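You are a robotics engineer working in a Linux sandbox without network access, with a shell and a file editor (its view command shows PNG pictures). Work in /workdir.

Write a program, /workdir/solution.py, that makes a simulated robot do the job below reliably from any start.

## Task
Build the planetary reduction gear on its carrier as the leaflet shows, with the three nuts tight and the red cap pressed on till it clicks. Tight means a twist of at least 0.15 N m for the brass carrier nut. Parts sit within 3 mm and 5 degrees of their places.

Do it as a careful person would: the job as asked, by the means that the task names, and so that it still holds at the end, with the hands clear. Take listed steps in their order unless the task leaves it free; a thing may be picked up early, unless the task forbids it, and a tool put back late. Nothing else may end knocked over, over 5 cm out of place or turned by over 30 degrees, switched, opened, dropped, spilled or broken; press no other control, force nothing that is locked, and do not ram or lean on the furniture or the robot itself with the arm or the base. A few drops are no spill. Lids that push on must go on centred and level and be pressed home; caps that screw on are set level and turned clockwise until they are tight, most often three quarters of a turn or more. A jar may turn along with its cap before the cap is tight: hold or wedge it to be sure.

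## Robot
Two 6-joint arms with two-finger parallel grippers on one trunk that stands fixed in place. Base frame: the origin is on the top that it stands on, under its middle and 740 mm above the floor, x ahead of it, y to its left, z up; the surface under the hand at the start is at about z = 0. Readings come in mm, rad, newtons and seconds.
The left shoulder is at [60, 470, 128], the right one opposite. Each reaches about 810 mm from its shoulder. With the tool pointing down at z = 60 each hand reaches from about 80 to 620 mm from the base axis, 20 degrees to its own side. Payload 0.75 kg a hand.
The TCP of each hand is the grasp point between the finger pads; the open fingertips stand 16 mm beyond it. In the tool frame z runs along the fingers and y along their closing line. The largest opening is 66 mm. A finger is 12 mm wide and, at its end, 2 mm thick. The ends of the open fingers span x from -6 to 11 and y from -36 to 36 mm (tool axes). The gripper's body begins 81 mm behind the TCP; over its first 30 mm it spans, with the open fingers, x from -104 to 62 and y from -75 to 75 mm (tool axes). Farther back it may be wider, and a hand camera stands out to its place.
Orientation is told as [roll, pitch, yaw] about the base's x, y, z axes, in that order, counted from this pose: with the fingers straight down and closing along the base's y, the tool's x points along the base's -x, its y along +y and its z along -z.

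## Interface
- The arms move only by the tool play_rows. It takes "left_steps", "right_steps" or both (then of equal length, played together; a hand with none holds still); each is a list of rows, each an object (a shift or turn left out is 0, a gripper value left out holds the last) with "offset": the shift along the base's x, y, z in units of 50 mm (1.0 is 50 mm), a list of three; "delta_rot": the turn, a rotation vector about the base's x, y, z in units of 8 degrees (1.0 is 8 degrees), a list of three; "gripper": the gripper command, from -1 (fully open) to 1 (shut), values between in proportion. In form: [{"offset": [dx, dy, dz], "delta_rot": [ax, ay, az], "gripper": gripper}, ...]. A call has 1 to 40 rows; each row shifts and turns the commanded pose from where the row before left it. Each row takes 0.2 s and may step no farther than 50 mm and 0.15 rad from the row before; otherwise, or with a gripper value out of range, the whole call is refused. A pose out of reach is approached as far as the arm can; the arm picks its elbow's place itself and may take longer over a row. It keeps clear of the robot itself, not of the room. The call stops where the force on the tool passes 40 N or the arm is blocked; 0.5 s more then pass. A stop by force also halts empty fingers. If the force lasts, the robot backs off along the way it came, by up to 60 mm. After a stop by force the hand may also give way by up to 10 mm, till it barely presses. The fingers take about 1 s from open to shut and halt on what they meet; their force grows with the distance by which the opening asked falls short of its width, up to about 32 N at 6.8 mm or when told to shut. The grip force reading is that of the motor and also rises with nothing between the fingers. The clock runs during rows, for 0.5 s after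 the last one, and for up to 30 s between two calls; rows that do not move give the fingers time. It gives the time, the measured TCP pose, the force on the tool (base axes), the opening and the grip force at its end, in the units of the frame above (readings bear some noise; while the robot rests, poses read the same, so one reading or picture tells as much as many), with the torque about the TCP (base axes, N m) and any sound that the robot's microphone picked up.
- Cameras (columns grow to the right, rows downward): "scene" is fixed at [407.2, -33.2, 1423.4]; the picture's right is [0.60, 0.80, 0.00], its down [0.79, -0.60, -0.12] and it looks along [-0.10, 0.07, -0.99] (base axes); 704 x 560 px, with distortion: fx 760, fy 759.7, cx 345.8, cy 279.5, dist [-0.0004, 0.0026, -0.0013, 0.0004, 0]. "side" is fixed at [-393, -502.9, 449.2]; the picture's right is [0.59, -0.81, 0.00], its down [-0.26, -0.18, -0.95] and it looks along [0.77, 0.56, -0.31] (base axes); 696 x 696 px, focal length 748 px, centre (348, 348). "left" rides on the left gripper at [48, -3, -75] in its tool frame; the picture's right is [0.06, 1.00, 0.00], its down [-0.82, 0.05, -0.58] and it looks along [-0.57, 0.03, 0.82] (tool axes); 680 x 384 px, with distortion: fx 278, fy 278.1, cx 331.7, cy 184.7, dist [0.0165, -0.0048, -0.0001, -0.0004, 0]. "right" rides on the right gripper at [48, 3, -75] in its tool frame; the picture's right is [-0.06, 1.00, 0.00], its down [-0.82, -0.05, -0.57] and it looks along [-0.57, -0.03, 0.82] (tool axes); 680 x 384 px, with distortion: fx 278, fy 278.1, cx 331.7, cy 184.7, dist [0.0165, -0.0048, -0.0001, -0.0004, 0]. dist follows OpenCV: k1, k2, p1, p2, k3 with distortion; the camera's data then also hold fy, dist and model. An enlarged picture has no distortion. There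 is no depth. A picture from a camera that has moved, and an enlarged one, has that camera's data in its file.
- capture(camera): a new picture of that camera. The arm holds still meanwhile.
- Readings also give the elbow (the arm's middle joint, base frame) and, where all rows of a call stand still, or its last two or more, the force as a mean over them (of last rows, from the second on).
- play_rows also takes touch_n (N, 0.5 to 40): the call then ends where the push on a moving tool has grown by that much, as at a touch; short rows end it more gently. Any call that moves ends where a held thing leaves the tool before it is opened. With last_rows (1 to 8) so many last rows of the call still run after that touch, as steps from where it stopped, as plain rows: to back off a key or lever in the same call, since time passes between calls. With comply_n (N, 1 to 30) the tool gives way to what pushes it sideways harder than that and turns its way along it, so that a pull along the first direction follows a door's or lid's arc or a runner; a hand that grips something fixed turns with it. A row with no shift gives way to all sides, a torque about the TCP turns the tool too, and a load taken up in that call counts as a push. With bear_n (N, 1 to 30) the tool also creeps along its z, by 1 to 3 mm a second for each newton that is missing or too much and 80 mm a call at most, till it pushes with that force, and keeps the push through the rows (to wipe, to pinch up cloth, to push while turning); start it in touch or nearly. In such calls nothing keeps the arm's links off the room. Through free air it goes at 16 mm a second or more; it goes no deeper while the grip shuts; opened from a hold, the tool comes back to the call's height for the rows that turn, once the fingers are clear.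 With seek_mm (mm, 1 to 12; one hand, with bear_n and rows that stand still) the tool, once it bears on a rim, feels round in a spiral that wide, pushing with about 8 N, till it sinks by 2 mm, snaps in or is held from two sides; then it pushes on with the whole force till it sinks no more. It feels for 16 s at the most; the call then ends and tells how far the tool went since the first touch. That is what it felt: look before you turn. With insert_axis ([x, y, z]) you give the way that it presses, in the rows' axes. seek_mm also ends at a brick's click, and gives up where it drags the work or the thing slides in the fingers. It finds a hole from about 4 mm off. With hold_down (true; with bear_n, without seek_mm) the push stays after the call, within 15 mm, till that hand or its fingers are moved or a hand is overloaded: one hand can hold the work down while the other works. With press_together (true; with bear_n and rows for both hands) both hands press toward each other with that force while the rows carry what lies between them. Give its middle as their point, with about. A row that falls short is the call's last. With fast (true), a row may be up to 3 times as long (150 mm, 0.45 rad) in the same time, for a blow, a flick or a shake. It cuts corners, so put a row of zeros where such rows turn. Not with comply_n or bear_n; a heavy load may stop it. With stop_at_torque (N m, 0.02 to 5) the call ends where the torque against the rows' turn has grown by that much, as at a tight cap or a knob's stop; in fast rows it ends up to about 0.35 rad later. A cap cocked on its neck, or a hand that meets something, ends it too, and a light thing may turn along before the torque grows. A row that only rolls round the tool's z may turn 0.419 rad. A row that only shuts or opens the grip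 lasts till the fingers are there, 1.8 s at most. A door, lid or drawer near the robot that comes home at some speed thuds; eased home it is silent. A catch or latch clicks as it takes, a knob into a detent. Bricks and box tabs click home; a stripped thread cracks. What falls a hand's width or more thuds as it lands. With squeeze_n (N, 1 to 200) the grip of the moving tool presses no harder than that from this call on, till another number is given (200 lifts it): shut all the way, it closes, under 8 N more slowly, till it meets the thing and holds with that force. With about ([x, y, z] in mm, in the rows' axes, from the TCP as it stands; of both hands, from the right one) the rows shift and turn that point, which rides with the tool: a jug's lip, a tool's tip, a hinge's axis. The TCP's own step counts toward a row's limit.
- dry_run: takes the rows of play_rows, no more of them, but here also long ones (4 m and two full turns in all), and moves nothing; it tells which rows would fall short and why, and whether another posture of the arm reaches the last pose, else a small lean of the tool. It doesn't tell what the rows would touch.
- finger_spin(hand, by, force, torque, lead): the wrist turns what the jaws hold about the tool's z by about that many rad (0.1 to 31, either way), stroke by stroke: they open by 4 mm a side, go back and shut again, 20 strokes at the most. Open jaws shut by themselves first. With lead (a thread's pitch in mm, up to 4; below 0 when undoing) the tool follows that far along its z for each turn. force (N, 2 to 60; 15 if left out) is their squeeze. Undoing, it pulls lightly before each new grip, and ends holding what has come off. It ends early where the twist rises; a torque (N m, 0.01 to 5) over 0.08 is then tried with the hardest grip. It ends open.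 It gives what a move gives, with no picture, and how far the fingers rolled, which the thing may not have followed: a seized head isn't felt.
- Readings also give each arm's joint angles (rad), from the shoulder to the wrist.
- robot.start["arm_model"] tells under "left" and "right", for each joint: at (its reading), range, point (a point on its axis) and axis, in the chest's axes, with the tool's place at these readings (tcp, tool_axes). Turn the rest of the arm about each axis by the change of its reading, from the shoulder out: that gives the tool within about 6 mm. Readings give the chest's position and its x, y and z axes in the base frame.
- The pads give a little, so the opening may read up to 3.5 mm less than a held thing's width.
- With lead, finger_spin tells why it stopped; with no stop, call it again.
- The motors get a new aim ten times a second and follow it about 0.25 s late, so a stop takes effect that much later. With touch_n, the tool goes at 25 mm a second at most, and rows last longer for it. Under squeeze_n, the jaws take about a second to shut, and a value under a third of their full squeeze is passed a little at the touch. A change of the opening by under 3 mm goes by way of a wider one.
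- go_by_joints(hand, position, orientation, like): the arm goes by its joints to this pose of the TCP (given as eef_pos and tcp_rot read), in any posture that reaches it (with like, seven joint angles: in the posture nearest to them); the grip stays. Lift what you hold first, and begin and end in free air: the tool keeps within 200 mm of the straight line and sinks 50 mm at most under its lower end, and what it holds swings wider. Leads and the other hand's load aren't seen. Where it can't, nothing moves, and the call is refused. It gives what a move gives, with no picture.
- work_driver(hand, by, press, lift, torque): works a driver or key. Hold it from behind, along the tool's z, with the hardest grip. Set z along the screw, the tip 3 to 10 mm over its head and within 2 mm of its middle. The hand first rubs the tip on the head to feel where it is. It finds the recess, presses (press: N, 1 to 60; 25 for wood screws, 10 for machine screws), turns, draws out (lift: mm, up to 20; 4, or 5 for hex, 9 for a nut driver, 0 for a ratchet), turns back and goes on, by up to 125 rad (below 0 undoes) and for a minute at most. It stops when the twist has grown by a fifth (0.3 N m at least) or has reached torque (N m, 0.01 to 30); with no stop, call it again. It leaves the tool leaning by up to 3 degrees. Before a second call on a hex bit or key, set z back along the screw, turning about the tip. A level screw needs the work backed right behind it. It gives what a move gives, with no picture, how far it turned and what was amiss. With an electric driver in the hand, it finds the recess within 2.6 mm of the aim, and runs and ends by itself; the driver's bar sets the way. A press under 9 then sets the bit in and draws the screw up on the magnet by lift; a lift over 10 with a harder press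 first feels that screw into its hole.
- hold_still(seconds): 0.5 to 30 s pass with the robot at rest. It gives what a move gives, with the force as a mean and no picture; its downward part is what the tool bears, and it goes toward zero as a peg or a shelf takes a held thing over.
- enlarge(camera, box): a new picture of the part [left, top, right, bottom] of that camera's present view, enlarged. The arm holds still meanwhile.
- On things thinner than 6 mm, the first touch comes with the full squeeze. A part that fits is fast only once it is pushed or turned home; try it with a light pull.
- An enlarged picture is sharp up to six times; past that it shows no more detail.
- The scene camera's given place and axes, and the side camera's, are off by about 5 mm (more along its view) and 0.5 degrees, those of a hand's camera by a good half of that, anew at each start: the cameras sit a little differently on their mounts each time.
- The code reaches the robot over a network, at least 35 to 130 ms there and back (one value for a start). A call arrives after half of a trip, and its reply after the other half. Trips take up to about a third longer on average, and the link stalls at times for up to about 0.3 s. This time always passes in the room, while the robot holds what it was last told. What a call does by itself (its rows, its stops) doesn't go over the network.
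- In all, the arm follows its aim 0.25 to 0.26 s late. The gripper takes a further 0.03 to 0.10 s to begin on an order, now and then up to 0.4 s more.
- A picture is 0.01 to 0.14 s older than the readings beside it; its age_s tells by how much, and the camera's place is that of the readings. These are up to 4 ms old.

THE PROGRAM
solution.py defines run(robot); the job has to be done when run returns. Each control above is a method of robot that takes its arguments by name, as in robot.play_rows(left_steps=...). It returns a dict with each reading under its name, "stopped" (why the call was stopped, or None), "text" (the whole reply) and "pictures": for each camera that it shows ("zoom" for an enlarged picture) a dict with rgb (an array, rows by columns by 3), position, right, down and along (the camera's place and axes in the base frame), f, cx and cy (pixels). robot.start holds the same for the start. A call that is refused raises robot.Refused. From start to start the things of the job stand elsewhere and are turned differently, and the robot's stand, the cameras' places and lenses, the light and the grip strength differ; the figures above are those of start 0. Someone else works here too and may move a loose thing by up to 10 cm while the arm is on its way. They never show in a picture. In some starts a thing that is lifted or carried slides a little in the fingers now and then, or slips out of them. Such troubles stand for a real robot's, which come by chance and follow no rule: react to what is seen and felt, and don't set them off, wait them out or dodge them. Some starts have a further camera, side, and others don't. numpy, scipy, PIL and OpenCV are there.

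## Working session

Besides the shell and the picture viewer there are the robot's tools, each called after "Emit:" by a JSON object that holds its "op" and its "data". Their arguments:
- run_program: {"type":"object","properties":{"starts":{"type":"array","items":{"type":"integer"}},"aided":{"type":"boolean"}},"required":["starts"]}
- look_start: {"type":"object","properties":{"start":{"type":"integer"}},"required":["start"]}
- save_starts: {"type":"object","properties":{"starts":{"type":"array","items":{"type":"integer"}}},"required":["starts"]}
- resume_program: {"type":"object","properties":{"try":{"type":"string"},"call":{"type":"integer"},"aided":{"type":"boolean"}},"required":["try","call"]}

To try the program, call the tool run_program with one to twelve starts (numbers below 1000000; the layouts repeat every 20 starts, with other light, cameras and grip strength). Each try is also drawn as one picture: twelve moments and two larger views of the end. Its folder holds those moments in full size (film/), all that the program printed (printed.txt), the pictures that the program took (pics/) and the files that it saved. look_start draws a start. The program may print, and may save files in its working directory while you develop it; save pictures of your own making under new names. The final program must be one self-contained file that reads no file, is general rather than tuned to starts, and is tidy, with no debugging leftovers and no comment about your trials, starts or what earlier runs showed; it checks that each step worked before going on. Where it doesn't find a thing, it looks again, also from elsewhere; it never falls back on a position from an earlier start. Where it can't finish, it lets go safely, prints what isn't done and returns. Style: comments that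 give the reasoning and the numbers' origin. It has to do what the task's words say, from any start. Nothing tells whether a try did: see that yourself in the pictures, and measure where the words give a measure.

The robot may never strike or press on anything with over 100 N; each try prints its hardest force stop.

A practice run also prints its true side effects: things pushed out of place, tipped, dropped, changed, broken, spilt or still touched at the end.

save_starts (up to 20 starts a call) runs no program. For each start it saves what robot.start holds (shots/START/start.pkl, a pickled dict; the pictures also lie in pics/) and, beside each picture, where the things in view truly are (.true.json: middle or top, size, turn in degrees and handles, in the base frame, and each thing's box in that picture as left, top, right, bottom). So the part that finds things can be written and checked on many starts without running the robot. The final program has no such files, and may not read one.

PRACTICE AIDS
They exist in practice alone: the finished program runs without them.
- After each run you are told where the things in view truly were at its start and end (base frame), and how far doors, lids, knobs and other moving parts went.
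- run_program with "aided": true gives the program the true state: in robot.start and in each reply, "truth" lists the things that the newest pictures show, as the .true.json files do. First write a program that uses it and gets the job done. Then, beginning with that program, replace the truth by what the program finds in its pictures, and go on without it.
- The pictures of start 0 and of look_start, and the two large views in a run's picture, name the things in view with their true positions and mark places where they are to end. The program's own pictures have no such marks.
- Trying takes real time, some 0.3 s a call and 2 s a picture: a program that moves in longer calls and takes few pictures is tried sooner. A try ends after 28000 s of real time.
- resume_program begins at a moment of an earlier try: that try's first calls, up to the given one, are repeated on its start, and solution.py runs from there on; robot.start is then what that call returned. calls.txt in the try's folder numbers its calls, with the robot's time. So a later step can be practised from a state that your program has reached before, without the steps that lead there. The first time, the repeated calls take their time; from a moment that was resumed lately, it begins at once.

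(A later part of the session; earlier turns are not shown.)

```bash
cd /workdir; cat src/i_work.py
```

```text
# --------------------------------------------------------------------------------------------
# Handwork: taking, setting down, fitting, tightening and pressing, each with its check
# --------------------------------------------------------------------------------------------

def hide(view, bench, arm=None, but=None):
    """Tells a picture what of the assembly, and of this arm's load, can hide a thing from it."""
    things = [(part.kind.shape, part.T) for part in bench.seated() if part is not but]
    things += [(CARRIER, bench.carrier)] * int(but is not CARRIER)
    view.hiders = [(shape, inv(view.T) @ T) for shape, T in things]
    if arm and arm.held:
        view.hiders.append((arm.held.shape, inv(arm.mount) @ arm.hold))


def on_axis(view, kind, T, height=0.2, tilt=0.005):
    """Fits a part that sits on a pin, stud or shaft at about T."""
    doubt = spread((0.6, 0.6, height), (tilt, tilt, 0.1))
    fits = [view.fit(kind.shape, inv(view.T) @ spun, doubt, 5 + 30 * tilt) for spun in spins(kind, T)]
    return Sighting(kind, view, max(fits, key=lambda fit: fit.score))


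def look_at_carrier(bench, arm, centre, size):
    """A picture that is placed by the carrier in it, and what takes the true frame to the arm's own.
    The gears that show in it are measured anew, as fitting one part may turn the others."""
    view = look(arm, centre, size)
    hide(view, bench, arm, CARRIER)
    fit = view.fit(CARRIER, inv(view.T) @ bench.carrier, spread(0.6, 0.0015), 4)
    drift = view.T @ fit.T @ inv(bench.carrier) if fit.score > 0.3 else np.eye(4)
    DEV.note('  carrier', 'v%d' % view.n, fit.score, fit.share, step_between(bench.carrier, view.T @ fit.T) * (1, 1, 1, 57, 57, 57)); DEV.mark(view, 'carrier', view.T @ fit.T, '%.2f' % fit.score)  #dev
    view.T = inv(drift) @ view.T
    DEV.anchor(view)  #dev
    for gear in bench.seated(SUN, PLANET) if not bench.seated(ANNULUS) else []:
        hide(view, bench, arm, gear)
        seen = on_axis(view, gear.kind, gear.T)
        DEV.note('  gear', gear.kind.name, seen.score, seen.share, step_between(gear.T, seen.T) * (1, 1, 1, 57, 57, 57))  #dev
        if seen.score > 0.45 and seen.share > 0.3:
            gear.T = pose((*seen.T[:2, 3], gear.T[2, 3]), about_z(heading(seen.T[:, 0])))
            DEV.mark(view, gear.kind.name, gear.T)  #dev
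    hide(view, bench, arm)
    return view, drift


def check_hold(bench, arm):
    """Measures how the part sits in the fingers; it may have slid, or swung between them."""
    kind = arm.held
    if not arm.has_it:
        raise Setback(f'the {kind.name} is not in the fingers')
    view = look(arm, apply(arm.tool() @ arm.hold, kind.middle), 26 + max(2 * kind.radius, kind.height))
    hide(view, bench)
    fits = []
    for swing in (0, 0.25, -0.25, 0.5, -0.5):
        from_tips = pose(R=about_y(swing)) @ pose(-TIP) @ arm.hold
        doubt = spread((2.5, 1, 2.5), (0.03, 0.1, 0.03), from_tips) + spread(0, (0, 0, 0.1))
        tries = []
        for T in spins(kind, inv(arm.mount) @ pose(TIP) @ from_tips, True):
            score, shift = view.slide(kind.shape, T, 7 * view.f / T[2, 3], 3)
            tries.append((score, shifted(view, T, shift)))
        for _, T in sorted(tries, key=lambda t: -t[0])[:3]:
            fit = view.fit(kind.shape, view.fit(kind.shape, T, doubt, 8).T, doubt, 4)
            fits.append((fit.score - 0.1 * abs(swing), fit))
        score, fit = max(fits, key=lambda found: found[0])
        if score > 0.55:
            break
    DEV.note('  hold', 'v%d' % view.n, kind.name, fit.score, fit.weakest, len(fits), step_between(arm.hold, arm.mount @ fit.T) * (1, 1, 1, 57, 57, 57)); DEV.mark(view, kind.name, view.T @ fit.T, 'hold %.2f' % fit.score)  #dev
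    if score > 0.3:
        arm.hold = arm.mount @ fit.T


def pick_up(bench, part, arm, G, hold):
    """Takes a loose part, if a last look finds it much as it was planned."""
    kind = part.kind
    bench.travel(arm, lookout(bench, part, G), WIDEST)
    view = look(arm, part.middle, 40 + max(2 * kind.radius, kind.height))
    bench.parts.remove(part)
    hide(view, bench)
    seen = identify(bench, view, [kind], part.middle, expected=part.T)
    if seen is None or seen.quality < 0.55:
        seen = identify(bench, view, [kind] + rivals(kind), part.middle, expected=part.T)
    if seen is None or seen.kind is not kind:
        bench.lost.append((kind, part.middle))
        raise Setback(f'the {kind.name} is no longer where it was')
    part = bench.enter(kind, seen.T)

    def change(other, other_hold):
        step, alike = step_between(G, other), other_hold[:3, 2] @ hold[:3, 2] > 0.995
        return 8 * step[3:] @ step[3:] if alike and np.linalg.norm(step[3:]) < 0.45 and np.linalg.norm(step[:3]) < 25 else np.inf

    cost, grasp = best_grasp(bench, [part], [arm], change)
    if grasp is None:
        raise Setback(f'the {kind.name} lies otherwise than it seemed')
    G, hold, opening = grasp[2:]
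    DEV.note('grasp', arm.side, kind.name, cost, opening, 'tilt', math.acos(-G[2, 2]) / DEG, 'slant', math.atan2(hold[0, 2], -hold[2, 2]) / DEG, arm.solve(G))  #dev
    above = moved(G, upward(G) * (arm.tool()[2, 3] - G[2, 3] - 5) / upward(G)[2])
    try:
        arm.move(above, 15, opening=opening)
        arm.move(moved(G, 8 * upward(G)), 12)
        arm.settle(G, 1.2, 2)
        arm.grip(0)
        DEV.note('  shut', arm.width, arm.miss(G))  #dev
        if not -6 < arm.width - kind.span(hold) < 4:
            raise Setback(f'the fingers did not close on the {kind.name}')
    except Setback:
        bench.spurned.append(G)
        raise
    bench.parts.remove(part)
    if kind in PEGGED and abs(part.T[2, 3] - PEG_TOP) < 3:
        bench.pegs.append(Ring(part.T, 0, 0.72 * kind.radius, BOARD_TOP - PEG_TOP, 0))
    # Closing centres the part between the fingers, whatever the arm's own error is.
    error = inv(arm.tool()) @ G
    arm.held, arm.hold = kind, moved(error, -apply(error, TIP)[1] * Y) @ hold
    arm.bear(kind.weight)
    arm.move(moved(arm.tool(), 16 * upward(G)), 8)


def let_go(bench, arm):
    """Opens the fingers, no wider than they have to, and rises clear."""
    width = arm.held.span(arm.hold) if arm.held else arm.width
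    arm.relax()
    arm.grip(min(width + 6, WIDEST))
    arm.held = None
    rise(bench, arm)


def rise(bench, arm):
    G = arm.tool()
    top = raised(G, DISC_TOP + 54 if bench.over_carrier(G[:3, 3], 25) else 54)
    if top[2, 3] > G[2, 3] + 1:
        arm.move(moved(G, (top[2, 3] - G[2, 3]) / upward(G)[2] * upward(G)), 12)


def set_down(bench, arm, T, level):
    """Leaves the part on a clear spot, for another grasp or the other hand."""
    kind = arm.held
    G, lift = placing(kind, T, arm.hold, level + 0.5)
    try:
        bench.travel(arm, moved(G, (lift + 14) * Z))
        check_hold(bench, arm)
        axis = arm.tool()[:3, :3] @ arm.hold[:3, 2]
        T = pose(T[:3, 3], align(axis, T[:3, 2]) @ arm.tool()[:3, :3] @ arm.hold[:3, :3])
        planned, (G, lift) = G, placing(kind, T, arm.hold, level + 0.5)
        if np.linalg.norm(step_between(planned, G)[3:]) > 0.2:
            raise Setback(f'the {kind.name} has swung in the fingers')
        arm.move(moved(G, (lift + 5) * Z), 8)
        arm.move(moved(G, (lift or -1.2) * Z), 4, free=False)
        DEV.note('set down', arm.side, T[:3, 3], T[:3, 2], lift, arm.miss(G))  #dev
        if arm.miss(G)[2] > lift + 3:
            raise Setback(f'something is under the {kind.name}')
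    except Setback:
        bench.spurned.append(G)
        raise
    bench.enter(kind, moved(T, arm.miss(G) * (1, 1, 0)))
    let_go(bench, arm)


def wiggle(arm, G, size):
    """Two small circles, with a twist to and fro that lets teeth and holes find each other."""
    T, path = G @ arm.hold, []
    for angle in np.linspace(0, 4 * np.pi, 17)[1:]:
        reach = size * min(angle / np.pi, (4 * np.pi - angle) / 1.5, 1)
        twist = 1.3 * reach / arm.held.radius * math.sin(1.5 * angle) * (arm.held in (PLANET, ANNULUS, COVER))
        path.append(arm.solve(moved(T, polar(reach, angle)) @ pose(R=about_z(twist)) @ inv(arm.hold)))
    arm.follow(path, free=False)


def lower(arm, G, catches, lift):
    """Lets the part down in stages that end just past each place where it may catch. The arm
    gives by 1 mm to the newton, so a part that catches is only touched. Tells whether it got down."""
    end = lift or -1.2
    stages = [height - 3.5 for height in catches]
    stages += list(np.linspace(stages[-1], end, int((stages[-1] - end) / 12) + 2)[1:])
    for stage in stages:
        for size in (0, 2, 3, 4):
            if size:
                wiggle(arm, moved(G, (arm.miss(G)[2] - 3.5) * Z), size)
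            arm.move(moved(G, stage * Z), 5, free=False)
            DEV.note('  stage', stage, size, arm.miss(moved(G, stage * Z)))  #dev
            if arm.miss(G)[2] < max(stage, 0) + 2:
                break
        else:
            return False
    return True


def insert(bench, arm, seat, T):
    """Brings the part in the hand into its seat and lets go."""
    kind, catch = seat.kind, seat.catches[0]
    planned = T @ inv(arm.hold)
    bench.travel(arm, moved(planned, (catch + 11) * Z))
    DEV.note('insert', arm.side, kind.name, 'tilt', math.acos(-planned[2, 2]) / DEG, arm.q, arm.miss(moved(planned, (catch + 11) * Z)))  #dev
    for _ in range(3):
        check_hold(bench, arm)
        _, drift = look_at_carrier(bench, arm, (bench.carrier[:3, 3] + T[:3, 3]) / 2 + 20 * Z, 120)
        T = min(seat.poses(bench), key=lambda other: np.linalg.norm(step_between(planned @ arm.hold, other)[3:]))
        G, lift = placing(kind, drift @ T, arm.hold, seat.floor)
        if np.linalg.norm(step_between(planned, G)[3:]) > 0.25 or not np.isfinite(arm.strain(G)):
            raise Setback(f'the {kind.name} has turned in the fingers')
        arm.settle(moved(G, (catch + 3.5) * Z), 0.7)
        home = lower(arm, G, seat.catches, lift)
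        if home and kind in (SUN, PLANET, ANNULUS, COVER):  # these can tip in the fingers if they catch
            check_hold(bench, arm)
            off = step_between(drift @ T, arm.tool() @ arm.hold)
            home = off[2] + np.hypot(*off[3:5]) * kind.radius / 2 < 3.5
            DEV.note('  home', home, off * (1, 1, 1, 57, 57, 57))  #dev
        if home:
            return T
        arm.move(moved(G, (catch + 11) * Z), 6)
    bench.spurned.append(planned)
    raise Setback(f'the {kind.name} does not go into its place')


def confirm(bench, arm, seat, T):
    """Enters a part that has left the fingers over its seat: as seated only if it is seen to be."""
    kind = seat.kind
    view, _ = look_at_carrier(bench, arm, apply(T, kind.middle), 80 + 1.3 * kind.radius)
    found = [on_axis(view, kind, T, 2, 0.03)]
    if found[0].score < 0.55:
        found += [on_axis(view, kind, moved(T, height * Z), 2, 0.12) for height in np.arange(3, seat.catches[0] + 5, 4)]
    seen = max(found, key=lambda s: s.score - 0.12 * (s is not found[0]))
    off = step_between(T, seen.T)
    DEV.note('confirm', 'v%d' % view.n, kind.name, seen.score, seen.share, len(found), off * (1, 1, 1, 57, 57, 57)); DEV.mark(view, kind.name, seen.T, 'seated %.2f' % seen.score)  #dev
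    if seen.score < 0.28:
        bench.lost.append((kind, T[:3, 3]))
        raise Setback(f'the {kind.name} is not in its place')
    if off[2] > 3 or np.hypot(*off[3:5]) > 6 * DEG:
        bench.enter(kind, seen.T)
        raise Setback(f'the {kind.name} has stuck on its way down')
    seen = on_axis(view, kind, T)
    return bench.enter(kind, pose((*seen.T[:2, 3], T[2, 3]), about_z(heading(seen.T[:, 0]))), True)


PITCH = 1.25     # of the studs' thread
NUT_SEAT = 28.6  # the cover's top face, over the disc
TWIST = 0.25     # N m: well over the 0.15 that is asked, and less than makes the fingers walk off


def turn_nut(arm, gap):
    """One stroke, as far as the wrist goes; slowly where the nut may meet the cover, which is gap
    (mm) below it. Gives the angle that it turned before the twist rose; None if that didn't happen."""
    start, room = arm.q[5], 2.75 - arm.q[5]
    quick = float(np.clip((gap - 0.8) / PITCH * 2 * np.pi, 0, room))
    arm.bear(-2)
    arm.follow([arm.q], free=False)
    met = quick > 0.3 and arm.roll(quick, 0.4, TWIST)
    if not met and 2.75 - arm.q[5] > 0.3:
        met = arm.roll(min(2.75 - arm.q[5], 3.9), 0.1, TWIST)
    DEV.note('  stroke', gap, quick, met, arm.q[5] - start, arm.reply[arm.side + '_wrist_torque'], arm.width, arm.tool()[:3, 3])  #dev
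    arm.held = None
    arm.relax()
    arm.grip(31)
    return arm.q[5] - start if met else None


def tighten(bench, arm, nut):
    """Runs a nut down stroke by stroke. It is tight when it sits on the cover and a fresh grip
    meets the full twist at once."""
    def grasp(height):
        choices = [pose(nut.T[:3, 3] + (height + TIP[2]) * Z, about_z(heading(nut.T[:, 0]) + k * 60 * DEG) @ DOWN) for k in range(6)]
        return min(choices, key=lambda G: abs(arm.solve(G)[5] + 2.35))

    if np.linalg.norm(arm.miss(grasp(11))) > 8:
        bench.travel(arm, raised(grasp(11), DISC_TOP + 62), 31)
    for _ in range(16):
        arm.roll(arm.solve(grasp(11))[5] - arm.q[5])
        view = look(arm, nut.middle, 48)
        hide(view, bench, but=nut)
        seen = on_axis(view, NUT, nut.T, 1, 0.01)
        DEV.note('  nut', 'v%d' % view.n, seen.score, apply(inv(bench.carrier), seen.T[:3, 3])); DEV.mark(view, 'nut', seen.T, '%.2f' % seen.score)  #dev
        if seen.score < 0.3:
            raise Setback('the nut is not to be seen on its stud')
        nut.T = pose(seen.T[:3, 3], about_z(heading(seen.T[:, 0])))
        arm.move(grasp(11), 8, False)
        if np.linalg.norm(arm.miss(grasp(11))[:2]) > 1.2:
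            arm.settle(grasp(11), 1.2, 2)
        arm.grip(0)
        gap = nut.T[2, 3] - DISC_TOP - NUT_SEAT
        start = arm.q[5]
        turned = turn_nut(arm, gap)
        nut.T = pose(nut.T[:3, 3] - min((arm.q[5] - start) * PITCH / 2 / np.pi, max(gap, 0)) * Z, about_z(start - arm.q[5]) @ nut.T[:3, :3])
        if turned is not None and turned < 0.8 and gap < 1.5:
            rise(bench, arm)
            return
    raise Trouble('a nut does not get tight')


def press_home(bench, arm, cap):
    """Presses on the cap with shut fingers, a little harder each time, till it clicks."""
    solids = bench.solids(without=cap)
    top = apply(cap.T, CAP.height * Z)
    poses = [pose(top - R @ TIP, R) for R in (about_z(k * 30 * DEG) @ DOWN for k in range(12))]
    G = min(poses, key=lambda G: effort(bench, arm, G) + crowding(solids, G, 0) + abs(arm.solve(G)[5] - arm.q[5]))
    arm.grip(0)
    bench.travel(arm, moved(G, 10 * Z))
    arm.settle(moved(G, 3 * Z), 1.5, 2)
    arm.move(moved(G, -1.5 * Z), 4, free=False)
    touch = arm.solve(G)
    for force in (8, 14, 19, 24, 29):  # it clicks at about 14 N
        arm.bear(-force)
        arm.follow([touch] * 2, free=False)
        DEV.note('  press', force, arm.miss(G), arm.reply[arm.side + '_contact_force'], arm.heard)  #dev
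        if clicked(arm):
            break
    arm.relax()
    rise(bench, arm)
    if not clicked(arm):
        raise Setback('the cap has not clicked')


def clicked(arm):
    return 'snap' in arm.heard or 'click' in arm.heard
```

```bash
cd /workdir; cat src/j_job.py src/dev.py; cat tools/build.sh tools/ed.py
```

```text
# --------------------------------------------------------------------------------------------
# The job, step by step as on the leaflet
# --------------------------------------------------------------------------------------------

def recover(bench):
    """After a setback: gets the hand clear, and finds what has fallen or been moved."""
    arm = bench.active
    if arm.held and not arm.has_it:
        bench.lost.append((arm.held, apply(arm.tool(), TIP)))
        arm.held = None
    if arm.held:
        arm.bear(arm.held.weight)
        rise(bench, arm)
    else:
        let_go(bench, arm)
    while bench.lost and not arm.held:
        kind, near = bench.lost.pop()
        search(bench, kind, near)


def persist(bench, step, *arguments, tries=6):
    """Does a step, and after each setback tries it again."""
    for attempt in range(tries):
        try:
            if attempt:
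                recover(bench)
            return step(bench, *arguments)
        except Setback as setback:
            print(f'Setback: {setback}')
            DEV.note('SETBACK', setback)  #dev
            last = setback
    raise Trouble(last)


def fit_part(bench, seat):
    """Brings a part to its seat, by way of as many spots as it needs; gives the arm and the part."""
    kind, arm = seat.kind, bench.active
    for _ in range(6):
        if not arm.held:
            if not any(part.kind is kind and not part.seated for part in bench.parts):
                search(bench, kind)
            part, arm, G, hold = plan(bench, seat)
            pick_up(bench, part, arm, G, hold)
        _, put = best_put(bench, arm, seat, arm.hold, clear_spots(bench, arm, kind))
        if put is None:
            raise Trouble(f'there is nowhere to put the {kind.name}')
        T, level = put
        if level is not None:
            set_down(bench, arm, T, level)
            continue
        arm.heard = ''
        try:
            T = insert(bench, arm, seat, T)
        except Setback:
            # A part that slips out right over its seat may well have slid home.
            if arm.has_it or np.linalg.norm(((arm.tool() @ arm.hold) - T)[:2, 3]) > 5:
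                raise
            arm.held = None
        else:
            if kind is NUT:  # a first turn, while it is held level, starts it on the thread
                turn_nut(arm, THREAD_START - NUT_SEAT)
        let_go(bench, arm)
        return arm, confirm(bench, arm, seat, T)
    raise Setback(f'the {kind.name} cannot be turned upright')


def view_gears(bench):
    """A free view of all three planets, which the annulus has to meet at once."""
    centre = bench.carrier[:3, 3] + 20 * Z
    arm = bench.fitter
    T = vantage(bench, arm, centre, 190, (0, -0.8, 0.8))
    if T is not None:
        bench.travel(arm, T, WIDEST)
        look_at_carrier(bench, arm, centre, 135)


def check_kit(bench):
    take_stock(bench, tiles(bench))
    for kind in bench.missing():
        if kind is not SOCKET:
            search(bench, kind)
            break


def build(bench, done):
    for seat in LEAFLET[len(done):]:
        DEV.step(bench, done)  #dev
        if seat.kind is ANNULUS:
            persist(bench, view_gears)
        arm, part = persist(bench, fit_part, seat, tries=10)
        if seat.kind is NUT:
            persist(bench, tighten, arm, part)
        if seat.kind is CAP and not clicked(arm):
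            persist(bench, press_home, arm, part, tries=3)
        done.append(seat)


def clear_hands(bench):
    """Puts down whatever is still held, and takes both arms out of the way."""
    arm = bench.active
    if arm.held:
        seat = Seat(arm.held, (0, 0, 0), 0, ())
        _, put = best_put(bench, arm, seat, arm.hold, clear_spots(bench, arm, arm.held), False)
        if put:
            set_down(bench, arm, *put)
    for arm in bench.arms:
        bench.park(arm)


def run(robot):
    robot = DEV.begin(robot)  #dev
    bench, done = Bench([Arm(robot, side) for side in ('left', 'right')]), []
    try:
        persist(bench, get_bearings, tries=2)
        persist(bench, check_kit, tries=3)
        build(bench, done)
        print('The gear is built: the three nuts are tight and the cap has clicked.')
    except Trouble as trouble:
        print(f'Stopped: {trouble}. Not done: ' + ', '.join(seat.kind.name for seat in LEAFLET[len(done):]))
    try:
        persist(bench, clear_hands, tries=3)
    except Trouble as trouble:
        print(f'The hands are not clear: {trouble}')
    DEV.end()  #dev


# ---- development only ----
import pickle as _pk, time as _tm
np.set_printoptions(precision=2, suppress=True, linewidth=220)
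class _Rec:
    """Wraps the robot and records every call, with pictures."""
    def __init__(s, robot):
        s._r = robot; s.start = robot.start; s.Refused = robot.Refused; s.n = 0; s.tag = ''; s.clock = robot.start['clock']
        s.f = open('log.pkl', 'wb'); s._put('start', {}, robot.start)
    def _put(s, name, kw, r):
        d = {a: b for a, b in r.items() if a != 'pictures'}
        d['pictures'] = {c: {a: (b if a != 'rgb' else cv2.imencode('.jpg', b[..., ::-1], [cv2.IMWRITE_JPEG_QUALITY, 97, cv2.IMWRITE_JPEG_SAMPLING_FACTOR, cv2.IMWRITE_JPEG_SAMPLING_FACTOR_444])[1]) for a, b in p.items()} for c, p in r.get('pictures', {}).items()}
        _pk.dump({'n': s.n, 'call': name, 'kw': kw, 'r': d, 'tag': s.tag, 'wall': _tm.time(), 'cpu': _tm.process_time()}, s.f); s.f.flush()
        s.clock = r.get('clock', s.clock)
    def __getattr__(s, name):
        fn = getattr(s._r, name)
        def call(**kw):
            r = fn(**kw); s.n += 1; s._put(name, kw, r)
            if r.get('stopped'): DEV.note('STOPPED', r['stopped'])
            for l in r.get('text', '').split('\n'):
                if 'heard' in l: DEV.note('SOUND', l[l.index('heard'):][:60])
            return r
        return call
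class _Dev:
    robot = None; out = None
    def begin(s, robot):
        s.robot = _Rec(robot); s.out = open('out.txt', 'w', buffering=1); s.meta = open('views.pkl', 'wb'); s.t0 = _tm.time(); return s.robot
    def note(s, *a):
        a = [round(float(x), 2) if isinstance(x, (float, np.floating)) else x for x in a]
        if s.out: print(s.robot.n, *a, file=s.out)
        elif getattr(s, 'loud', 0): print(*a)
    def view(s, view, arm):
        if s.out: view.n = s.robot.n; _pk.dump(('view', view.n, view.T, arm.side, arm.mount, arm.width), s.meta); s.meta.flush()
    def anchor(s, view):
        if s.out: _pk.dump(('anchor', view.n, view.T), s.meta)
    def step(s, bench, done):
        s.note('==== step', len(done), LEAFLET[len(done)].kind.name, 'clock', s.robot.clock, 'wall', round(_tm.time() - s.t0), 'cpu', round(_tm.process_time()))
        s.robot.tag = '%d %s' % (len(done), LEAFLET[len(done)].kind.name)
        P = lambda L: [(p.kind.name, p.T, p.seated) for p in L]
        arms = [{k: v for k, v in a.__dict__.items() if k not in ('robot', 'reply', 'held')} for a in bench.arms]
        _pk.dump(dict(n=s.robot.n, done=len(done), arms=arms, carrier=bench.carrier, parts=P(bench.parts), sockets=P(bench.sockets), pegs=[r.__dict__ for r in bench.pegs], active=bench.arms.index(bench.active)), open('state%02d.pkl' % len(done), 'wb'))
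    def restore(s, robot, path):
        st = _pk.load(open(path, 'rb')); K = {k.name: k for k in KIT}; arms = []
        for d in st['arms']:
            a = Arm.__new__(Arm); a.__dict__.update(d); a.robot = robot; a.held = None; arms.append(a)
        b = Bench(arms); b.carrier = st['carrier']; b.active = arms[st['active']]
        for name, T, seated in st['parts'] + st['sockets']: b.enter(K[name], T, seated)
        for d in st['pegs']: r = Ring.__new__(Ring); r.__dict__.update(d); b.pegs.append(r)
        return b, LEAFLET[:st['done']]
    def end(s):
        s.note('==== end clock', s.robot.clock, 'wall', round(_tm.time() - s.t0), 'cpu', round(_tm.process_time())); print('calls', s.robot.n, 'clock', s.robot.clock, 'wall', round(_tm.time() - s.t0))
    def mark(s, view, name, T, text=''):
        if s.out: _pk.dump(('mark', view.n, name, inv(view.T) @ T, text), s.meta); s.meta.flush()
    def found(s, view, tag, found):
        d = lambda f: '%s %s t%d q%.2f s%.2f w%.1f' % (f.kind.name, np.round(f.middle, 1), math.acos(np.clip(f.T[2, 2], -1, 1)) / DEG, f.quality, f.score, f.worth)
        rest = [f for f in found[1:] if f.kind is not found[0].kind or abs(f.T[:3, 2] @ found[0].T[:3, 2]) < .9 or f.T[2, 2] * found[0].T[2, 2] < -.5 or abs(f.middle[2] - found[0].middle[2]) > 4]
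        s.note(tag, 'v%d' % view.n, ' | '.join(d(f) for f in found[:1] + rest[:1]))
        if found: s.mark(view, found[0].kind.name, found[0].T, '%s %.2f' % (tag, found[0].quality))
DEV = _Dev()
#!/bin/sh
# build.sh [extra.py]: development build;  build.sh final: the tidy program
cd /workdir
if [ "$1" = final ]; then cat src/[a-z]_*.py | grep -v '#dev$' > solution.py
else cat src/[a-z]_*.py src/dev.py $1 > solution.py; fi
python -c "exec(open('solution.py').read())" && wc -l solution.py
import sys
def sub(f,a,b):
    p='/workdir/src/'+f; s=open(p).read()
    assert s.count(a)==1,(f,s.count(a),a[:60]); open(p,'w').write(s.replace(a,b))
def between(f,a,b,new):
    """replace from the start of a up to (not including) b"""
    p='/workdir/src/'+f; s=open(p).read(); assert s.count(a)==1,(f,s.count(a),a[:60]); i=s.index(a); j=s.index(b,i) if b else len(s)
    open(p,'w').write(s[:i]+new+s[j:])
```

```bash
cd /workdir; grep -E "  nut |stroke|confirm.*nut" runs/013_start17/out.txt | head -50; cat tools/dv.py tools/v.py; cat /tmp/t1.py; cat /tmp/t2.py
```

```text
497   stroke 7.4 4.83 False 4.83 [0.04, -0.2, 0.09] 20.7 [327.73 166.1  100.69]
503 confirm v503 nut 0.69 1.0 1 [ 0.17 -0.02 -1.06 -0.02  0.23 22.93]
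505   nut v505 0.65 [19.65 35.36 35.39]
509   stroke 6.8 5.24 False 5.23 [-0.21, -0.16, 0.12] 20.7 [327.39 166.13 104.03]
513   nut v513 0.65 [19.67 35.41 34.47]
517   stroke 5.88 5.21 False 5.21 [0.14, 0.04, 0.12] 20.7 [327.97 166.23 101.37]
521   nut v521 0.66 [19.75 35.62 33.22]
525   stroke 4.63 5.26 False 5.25 [-0.23, -0.05, 0.14] 20.7 [327.48 166.23 100.44]
529   nut v529 0.65 [19.77 35.62 32.49]
534   stroke 3.89 5.23 False 5.23 [-0.25, 0.0, 0.08] 20.7 [327.28 166.43  99.3 ]
538   nut v538 0.64 [19.66 35.33 31.18]
542   stroke 2.59 5.26 False 5.25 [0.15, -0.1, 0.07] 20.7 [328.47 166.04  98.26]
546   nut v546 0.64 [19.58 35.42 30.11]
553   stroke 1.51 3.58 False 5.27 [0.03, -0.13, 0.08] 20.7 [327.39 166.15  96.78]
557   nut v557 0.65 [19.51 35.56 28.9 ]
561   stroke 0.3 0.0 True 2.32 [-0.03, -0.1, -0.13] 18.2 [325.35 167.91  98.06]
565   nut v565 0.72 [19.4  35.57 28.49]
571   stroke -0.1 0.0 True 0.61 [-0.08, -0.02, -0.13] 18.1 [327.56 166.14  94.03]
592   stroke 7.4 4.85 False 4.84 [0.0, 0.07, 0.11] 20.7 [266.99 130.93 102.13]
598 confirm v598 nut 0.72 1.0 1 [-0.01 -0.06 -0.3   0.47  0.06 22.79]
600   nut v600 0.69 [-41.09   0.24  35.32]
604   stroke 6.73 5.24 False 5.22 [-0.22, -0.02, 0.11] 20.7 [266.25 131.05 101.1 ]
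608   nut v608 0.66 [-41.18   0.08  34.13]
612   stroke 5.55 5.26 False 5.24 [-0.24, 0.0, 0.14] 20.7 [266.63 131.25 101.84]
616   nut v616 0.67 [-40.9    0.35  33.23]
620   stroke 4.65 5.27 False 5.26 [-0.14, -0.08, 0.14] 20.7 [267.15 130.55 101.89]
624   nut v624 0.7 [-41.01   0.54  32.01]
628   stroke 3.42 5.25 False 5.23 [-0.07, 0.14, 0.09] 20.7 [267.1  131.14 100.7 ]
632   nut v632 0.67 [-41.19   0.6   30.95]
636   stroke 2.37 5.27 False 5.25 [-0.05, -0.12, 0.1] 20.7 [266.35 131.16  98.41]
640   nut v640 0.7 [-41.26   0.7   29.89]
645   stroke 1.3 2.54 False 5.23 [-0.09, 0.02, 0.1] 20.7 [266.28 131.83  98.32]
649   nut v649 0.67 [-41.16   0.73  29.14]
653   stroke 0.56 0.0 True 2.3 [-0.08, -0.08, -0.09] 18.1 [266.91 131.15  96.19]
657   nut v657 0.72 [-41.24   0.82  28.76]
661   stroke 0.18 0.0 True 0.61 [-0.09, 0.01, -0.3] 18.1 [267.6  133.05  97.89]
699   stroke 7.4 4.96 False 4.95 [-0.1, 0.01, 0.14] 20.7 [327.32  96.71 100.76]
705 confirm v705 nut 0.71 1.0 1 [-0.06  0.23 -0.94  0.38  0.09 16.54]
709   nut v709 0.72 [ 19.56 -34.18  35.1 ]
716   stroke 6.52 5.24 False 5.22 [-0.01, 0.03, 0.13] 20.7 [328.63  96.11 102.35]
720   nut v720 0.7 [ 19.38 -33.96  33.76]
724   stroke 5.18 5.27 False 5.25 [-0.03, 0.16, 0.13] 20.7 [327.3  97.  100.5]
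728   nut v728 0.7 [ 19.45 -34.01  32.94]
732   stroke 4.36 5.27 False 5.25 [-0.04, -0.01, 0.09] 20.7 [327.84  96.22  98.08]
736   nut v736 0.72 [ 19.34 -34.09  31.83]
741   stroke 3.25 5.24 False 5.23 [-0.25, -0.09, 0.1] 20.7 [326.72  97.31  97.9 ]
745   nut v745 0.7 [ 19.45 -34.06  30.9 ]
749   stroke 2.32 5.23 False 5.22 [-0.05, -0.14, 0.11] 20.7 [327.21  96.81  96.87]
753   nut v753 0.72 [ 19.62 -34.09  29.78]
758   stroke 1.19 1.98 False 5.27 [-0.25, -0.07, 0.07] 20.7 [327.23  96.82  97.7 ]
# offline access to a dev run: views with true poses, marks, drawing
import sys,pickle,glob; sys.path.insert(0,'/workdir/tools')
for _f in sorted(glob.glob('/workdir/src/[a-z]_*.py'))+['/workdir/src/dev.py']: exec(compile(open(_f).read(),_f,'exec'))
from lg import load,pic; from mont import mont
class Rb: pass
class Run:
    def __init__(s,name):
        s.name=name; s.L=load(name); s.meta={}; s.marks={}
        with open(f'/workdir/runs/{name}/views.pkl','rb') as f:
            while True:
                try: m=pickle.load(f)
                except (EOFError,pickle.UnpicklingError): break
                if m[0]=='view': s.meta[m[1]]=m[2:]
                elif m[0]=='mark': s.marks.setdefault(m[1],[]).append(m[2:])
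        s.by={d['n']:d for d in s.L}
    def tagged(s,tag): return [n for n in s.meta if tag in s.by[n]['tag']]
    def view(s,n):
        T,side,mount,w=s.meta[n]; v=View(pic(s.by[n]),T); mask_fingers(v,mount,w); v.n=n; v.mount=mount; return v
    def bench(s):
        r=Rb(); r.start=dict(s.L[0]['r']); r.start['pictures']={n:pic(s.L[0],n) for n in s.L[0]['r']['pictures']}
        b=Bench([Arm(r,x) for x in('left','right')]); b.carrier=pickle.load(open(f'/workdir/runs/{s.name}/carrier.pkl','rb')); return b
def draw(v,items,blind=False):
    img=v.rgb.copy()
    if blind: img[v.blind>0]=img[v.blind>0]//2+np.array([60,0,60],np.uint8)
    for k,(shape,T,text) in enumerate(items):
        c=[(0,255,0),(0,255,255),(255,0,255),(255,120,0)][k%4]; C=inv(v.T)@T
        for p in v.outline(shape,C,True)[2]: cv2.circle(img,tuple(np.round(p*16).astype(int)),9,c,-1,cv2.LINE_AA,4)
        if text: p=np.clip(v.project(C[:3,3])+(12,-12),(0,28),(560,375)); cv2.putText(img,text,tuple(p.astype(int)),0,.55,c,1,cv2.LINE_AA)
    return img
import sys; sys.path.insert(0,'/workdir/tools')
from dv import *
K={k.name:k.shape for k in KIT}; K['carrier']=CARRIER
R=Run(sys.argv[1]); cols=int(sys.argv[2]); mode=sys.argv[3]; imgs=[]
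for n in map(int,sys.argv[4:]):
    v=R.view(n)
    img=draw(v,[(K[name],v.T@T,text) for name,T,text in R.marks.get(n,[])]) if mode=='m' else v.rgb.copy()
    cv2.putText(img,str(n),(4,16),0,.55,(255,255,0),1,cv2.LINE_AA); imgs.append(img)
while len(imgs)%cols: imgs.append(imgs[0]*0)
cv2.imwrite('/workdir/view/a.png',np.vstack([np.hstack(imgs[i:i+cols]) for i in range(0,len(imgs),cols)])[...,::-1])
exec(open('/workdir/tools/dv.py').read())
import time
DEV.loud=1
for name in sys.argv[1:]:
    R=Run(name); b=R.bench(); V=[R.view(n) for n in R.tagged('survey')]; print(name); it=iter(V); t=time.time()
    def go_and_look(bench,point,distance,size,yaws=None): return next(it) if distance==280 else None
    take_stock(b,[0]*len(V),close_looks=9); print(time.time()-t,[k.name for k in b.missing()])
exec(open('/workdir/tools/dv.py').read())
import time; from truth import truth,SH
DEV.loud=0; VERB=0
import json
def bench_for(k):
    b=Run('012_start0').bench(); th=truth(k)
    cov=[t for t in th if t['name']=='carrier cover'][0]['centre']
    b.carrier=pose((cov[0]-153+8,cov[1]+160,41))
    K={'pin':PIN,'washer':WASHER,'cage':CAGE,'planet':PLANET,'thrust':THRUST,'sun':SUN,'annulus':ANNULUS,'cover':COVER}
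    for t in th:
        kind=K[SH[t['name']]]; c=np.array(t['centre'])+(8,0,0); tilt=t['tilt']*DEG
        R=about_z((t['yaw']+90*(k<20))*DEG)@about_y(tilt) if tilt>1.3 or tilt<.03 else about_z(np.pi if abs(c[1]-b.carrier[1,3])<360 else np.pi/2)@about_y(tilt)
        b.enter(kind,pose(c-R@kind.middle,R))
    for p in ((250,-150),(330,-215),(420,-200)): b.enter(NUT,pose((p[0]+cov[0]-403,p[1]+cov[1]+35,12)))
    b.enter(CAP,pose((200+cov[0]-403,-215,12+12.6),DOWN))
    return b
for k in map(int,sys.argv[1:]):
    b=bench_for(k); print('layout',k); t0=time.time()
    for seat in LEAFLET:
        line=''
        for it in range(5):
            t=time.time()
            try: part,arm,G,hold=plan(b,seat); op=seat.kind.span(hold)+8
            except Trouble as e: line+=' TROUBLE '+str(e); break
            cr=crowding(b.solids(without=part),G,op)
            b.parts.remove(part)
            if part.kind in PEGGED and abs(part.T[2,3]-21)<3: b.pegs.append(Ring(part.T,0,.72*part.kind.radius,-9,0))
            c,(T,level)=best_put(b,arm,seat,hold,clear_spots(b,arm,seat.kind)); G2,lift=placing(seat.kind,T,hold,seat.floor if level is None else level+.5)
            line+=' | %s %s t%d b%d cr%.1f st%.1f -> %s t%d cr%.1f st%.1f (%.1fs)'%(arm.side[0],np.round(part.middle).astype(int),math.acos(-G[2,2])/DEG,math.atan2(hold[0,2],-hold[2,2])/DEG,cr,arm.strain(G),'SEAT' if level is None else np.round(T[:3,3]).astype(int),math.acos(min(1,-G2[2,2]))/DEG,crowding(b.solids(),moved(G2,lift*Z),seat.kind.width+6),arm.strain(G2),time.time()-t)
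            b.enter(seat.kind,T,level is None)
            if level is None: break
        if len(line)>170 or 'TROUBLE' in line or VERB or cr>1.5: print('%-7s'%seat.kind.name[:7],line)
    print(time.time()-t0)
```

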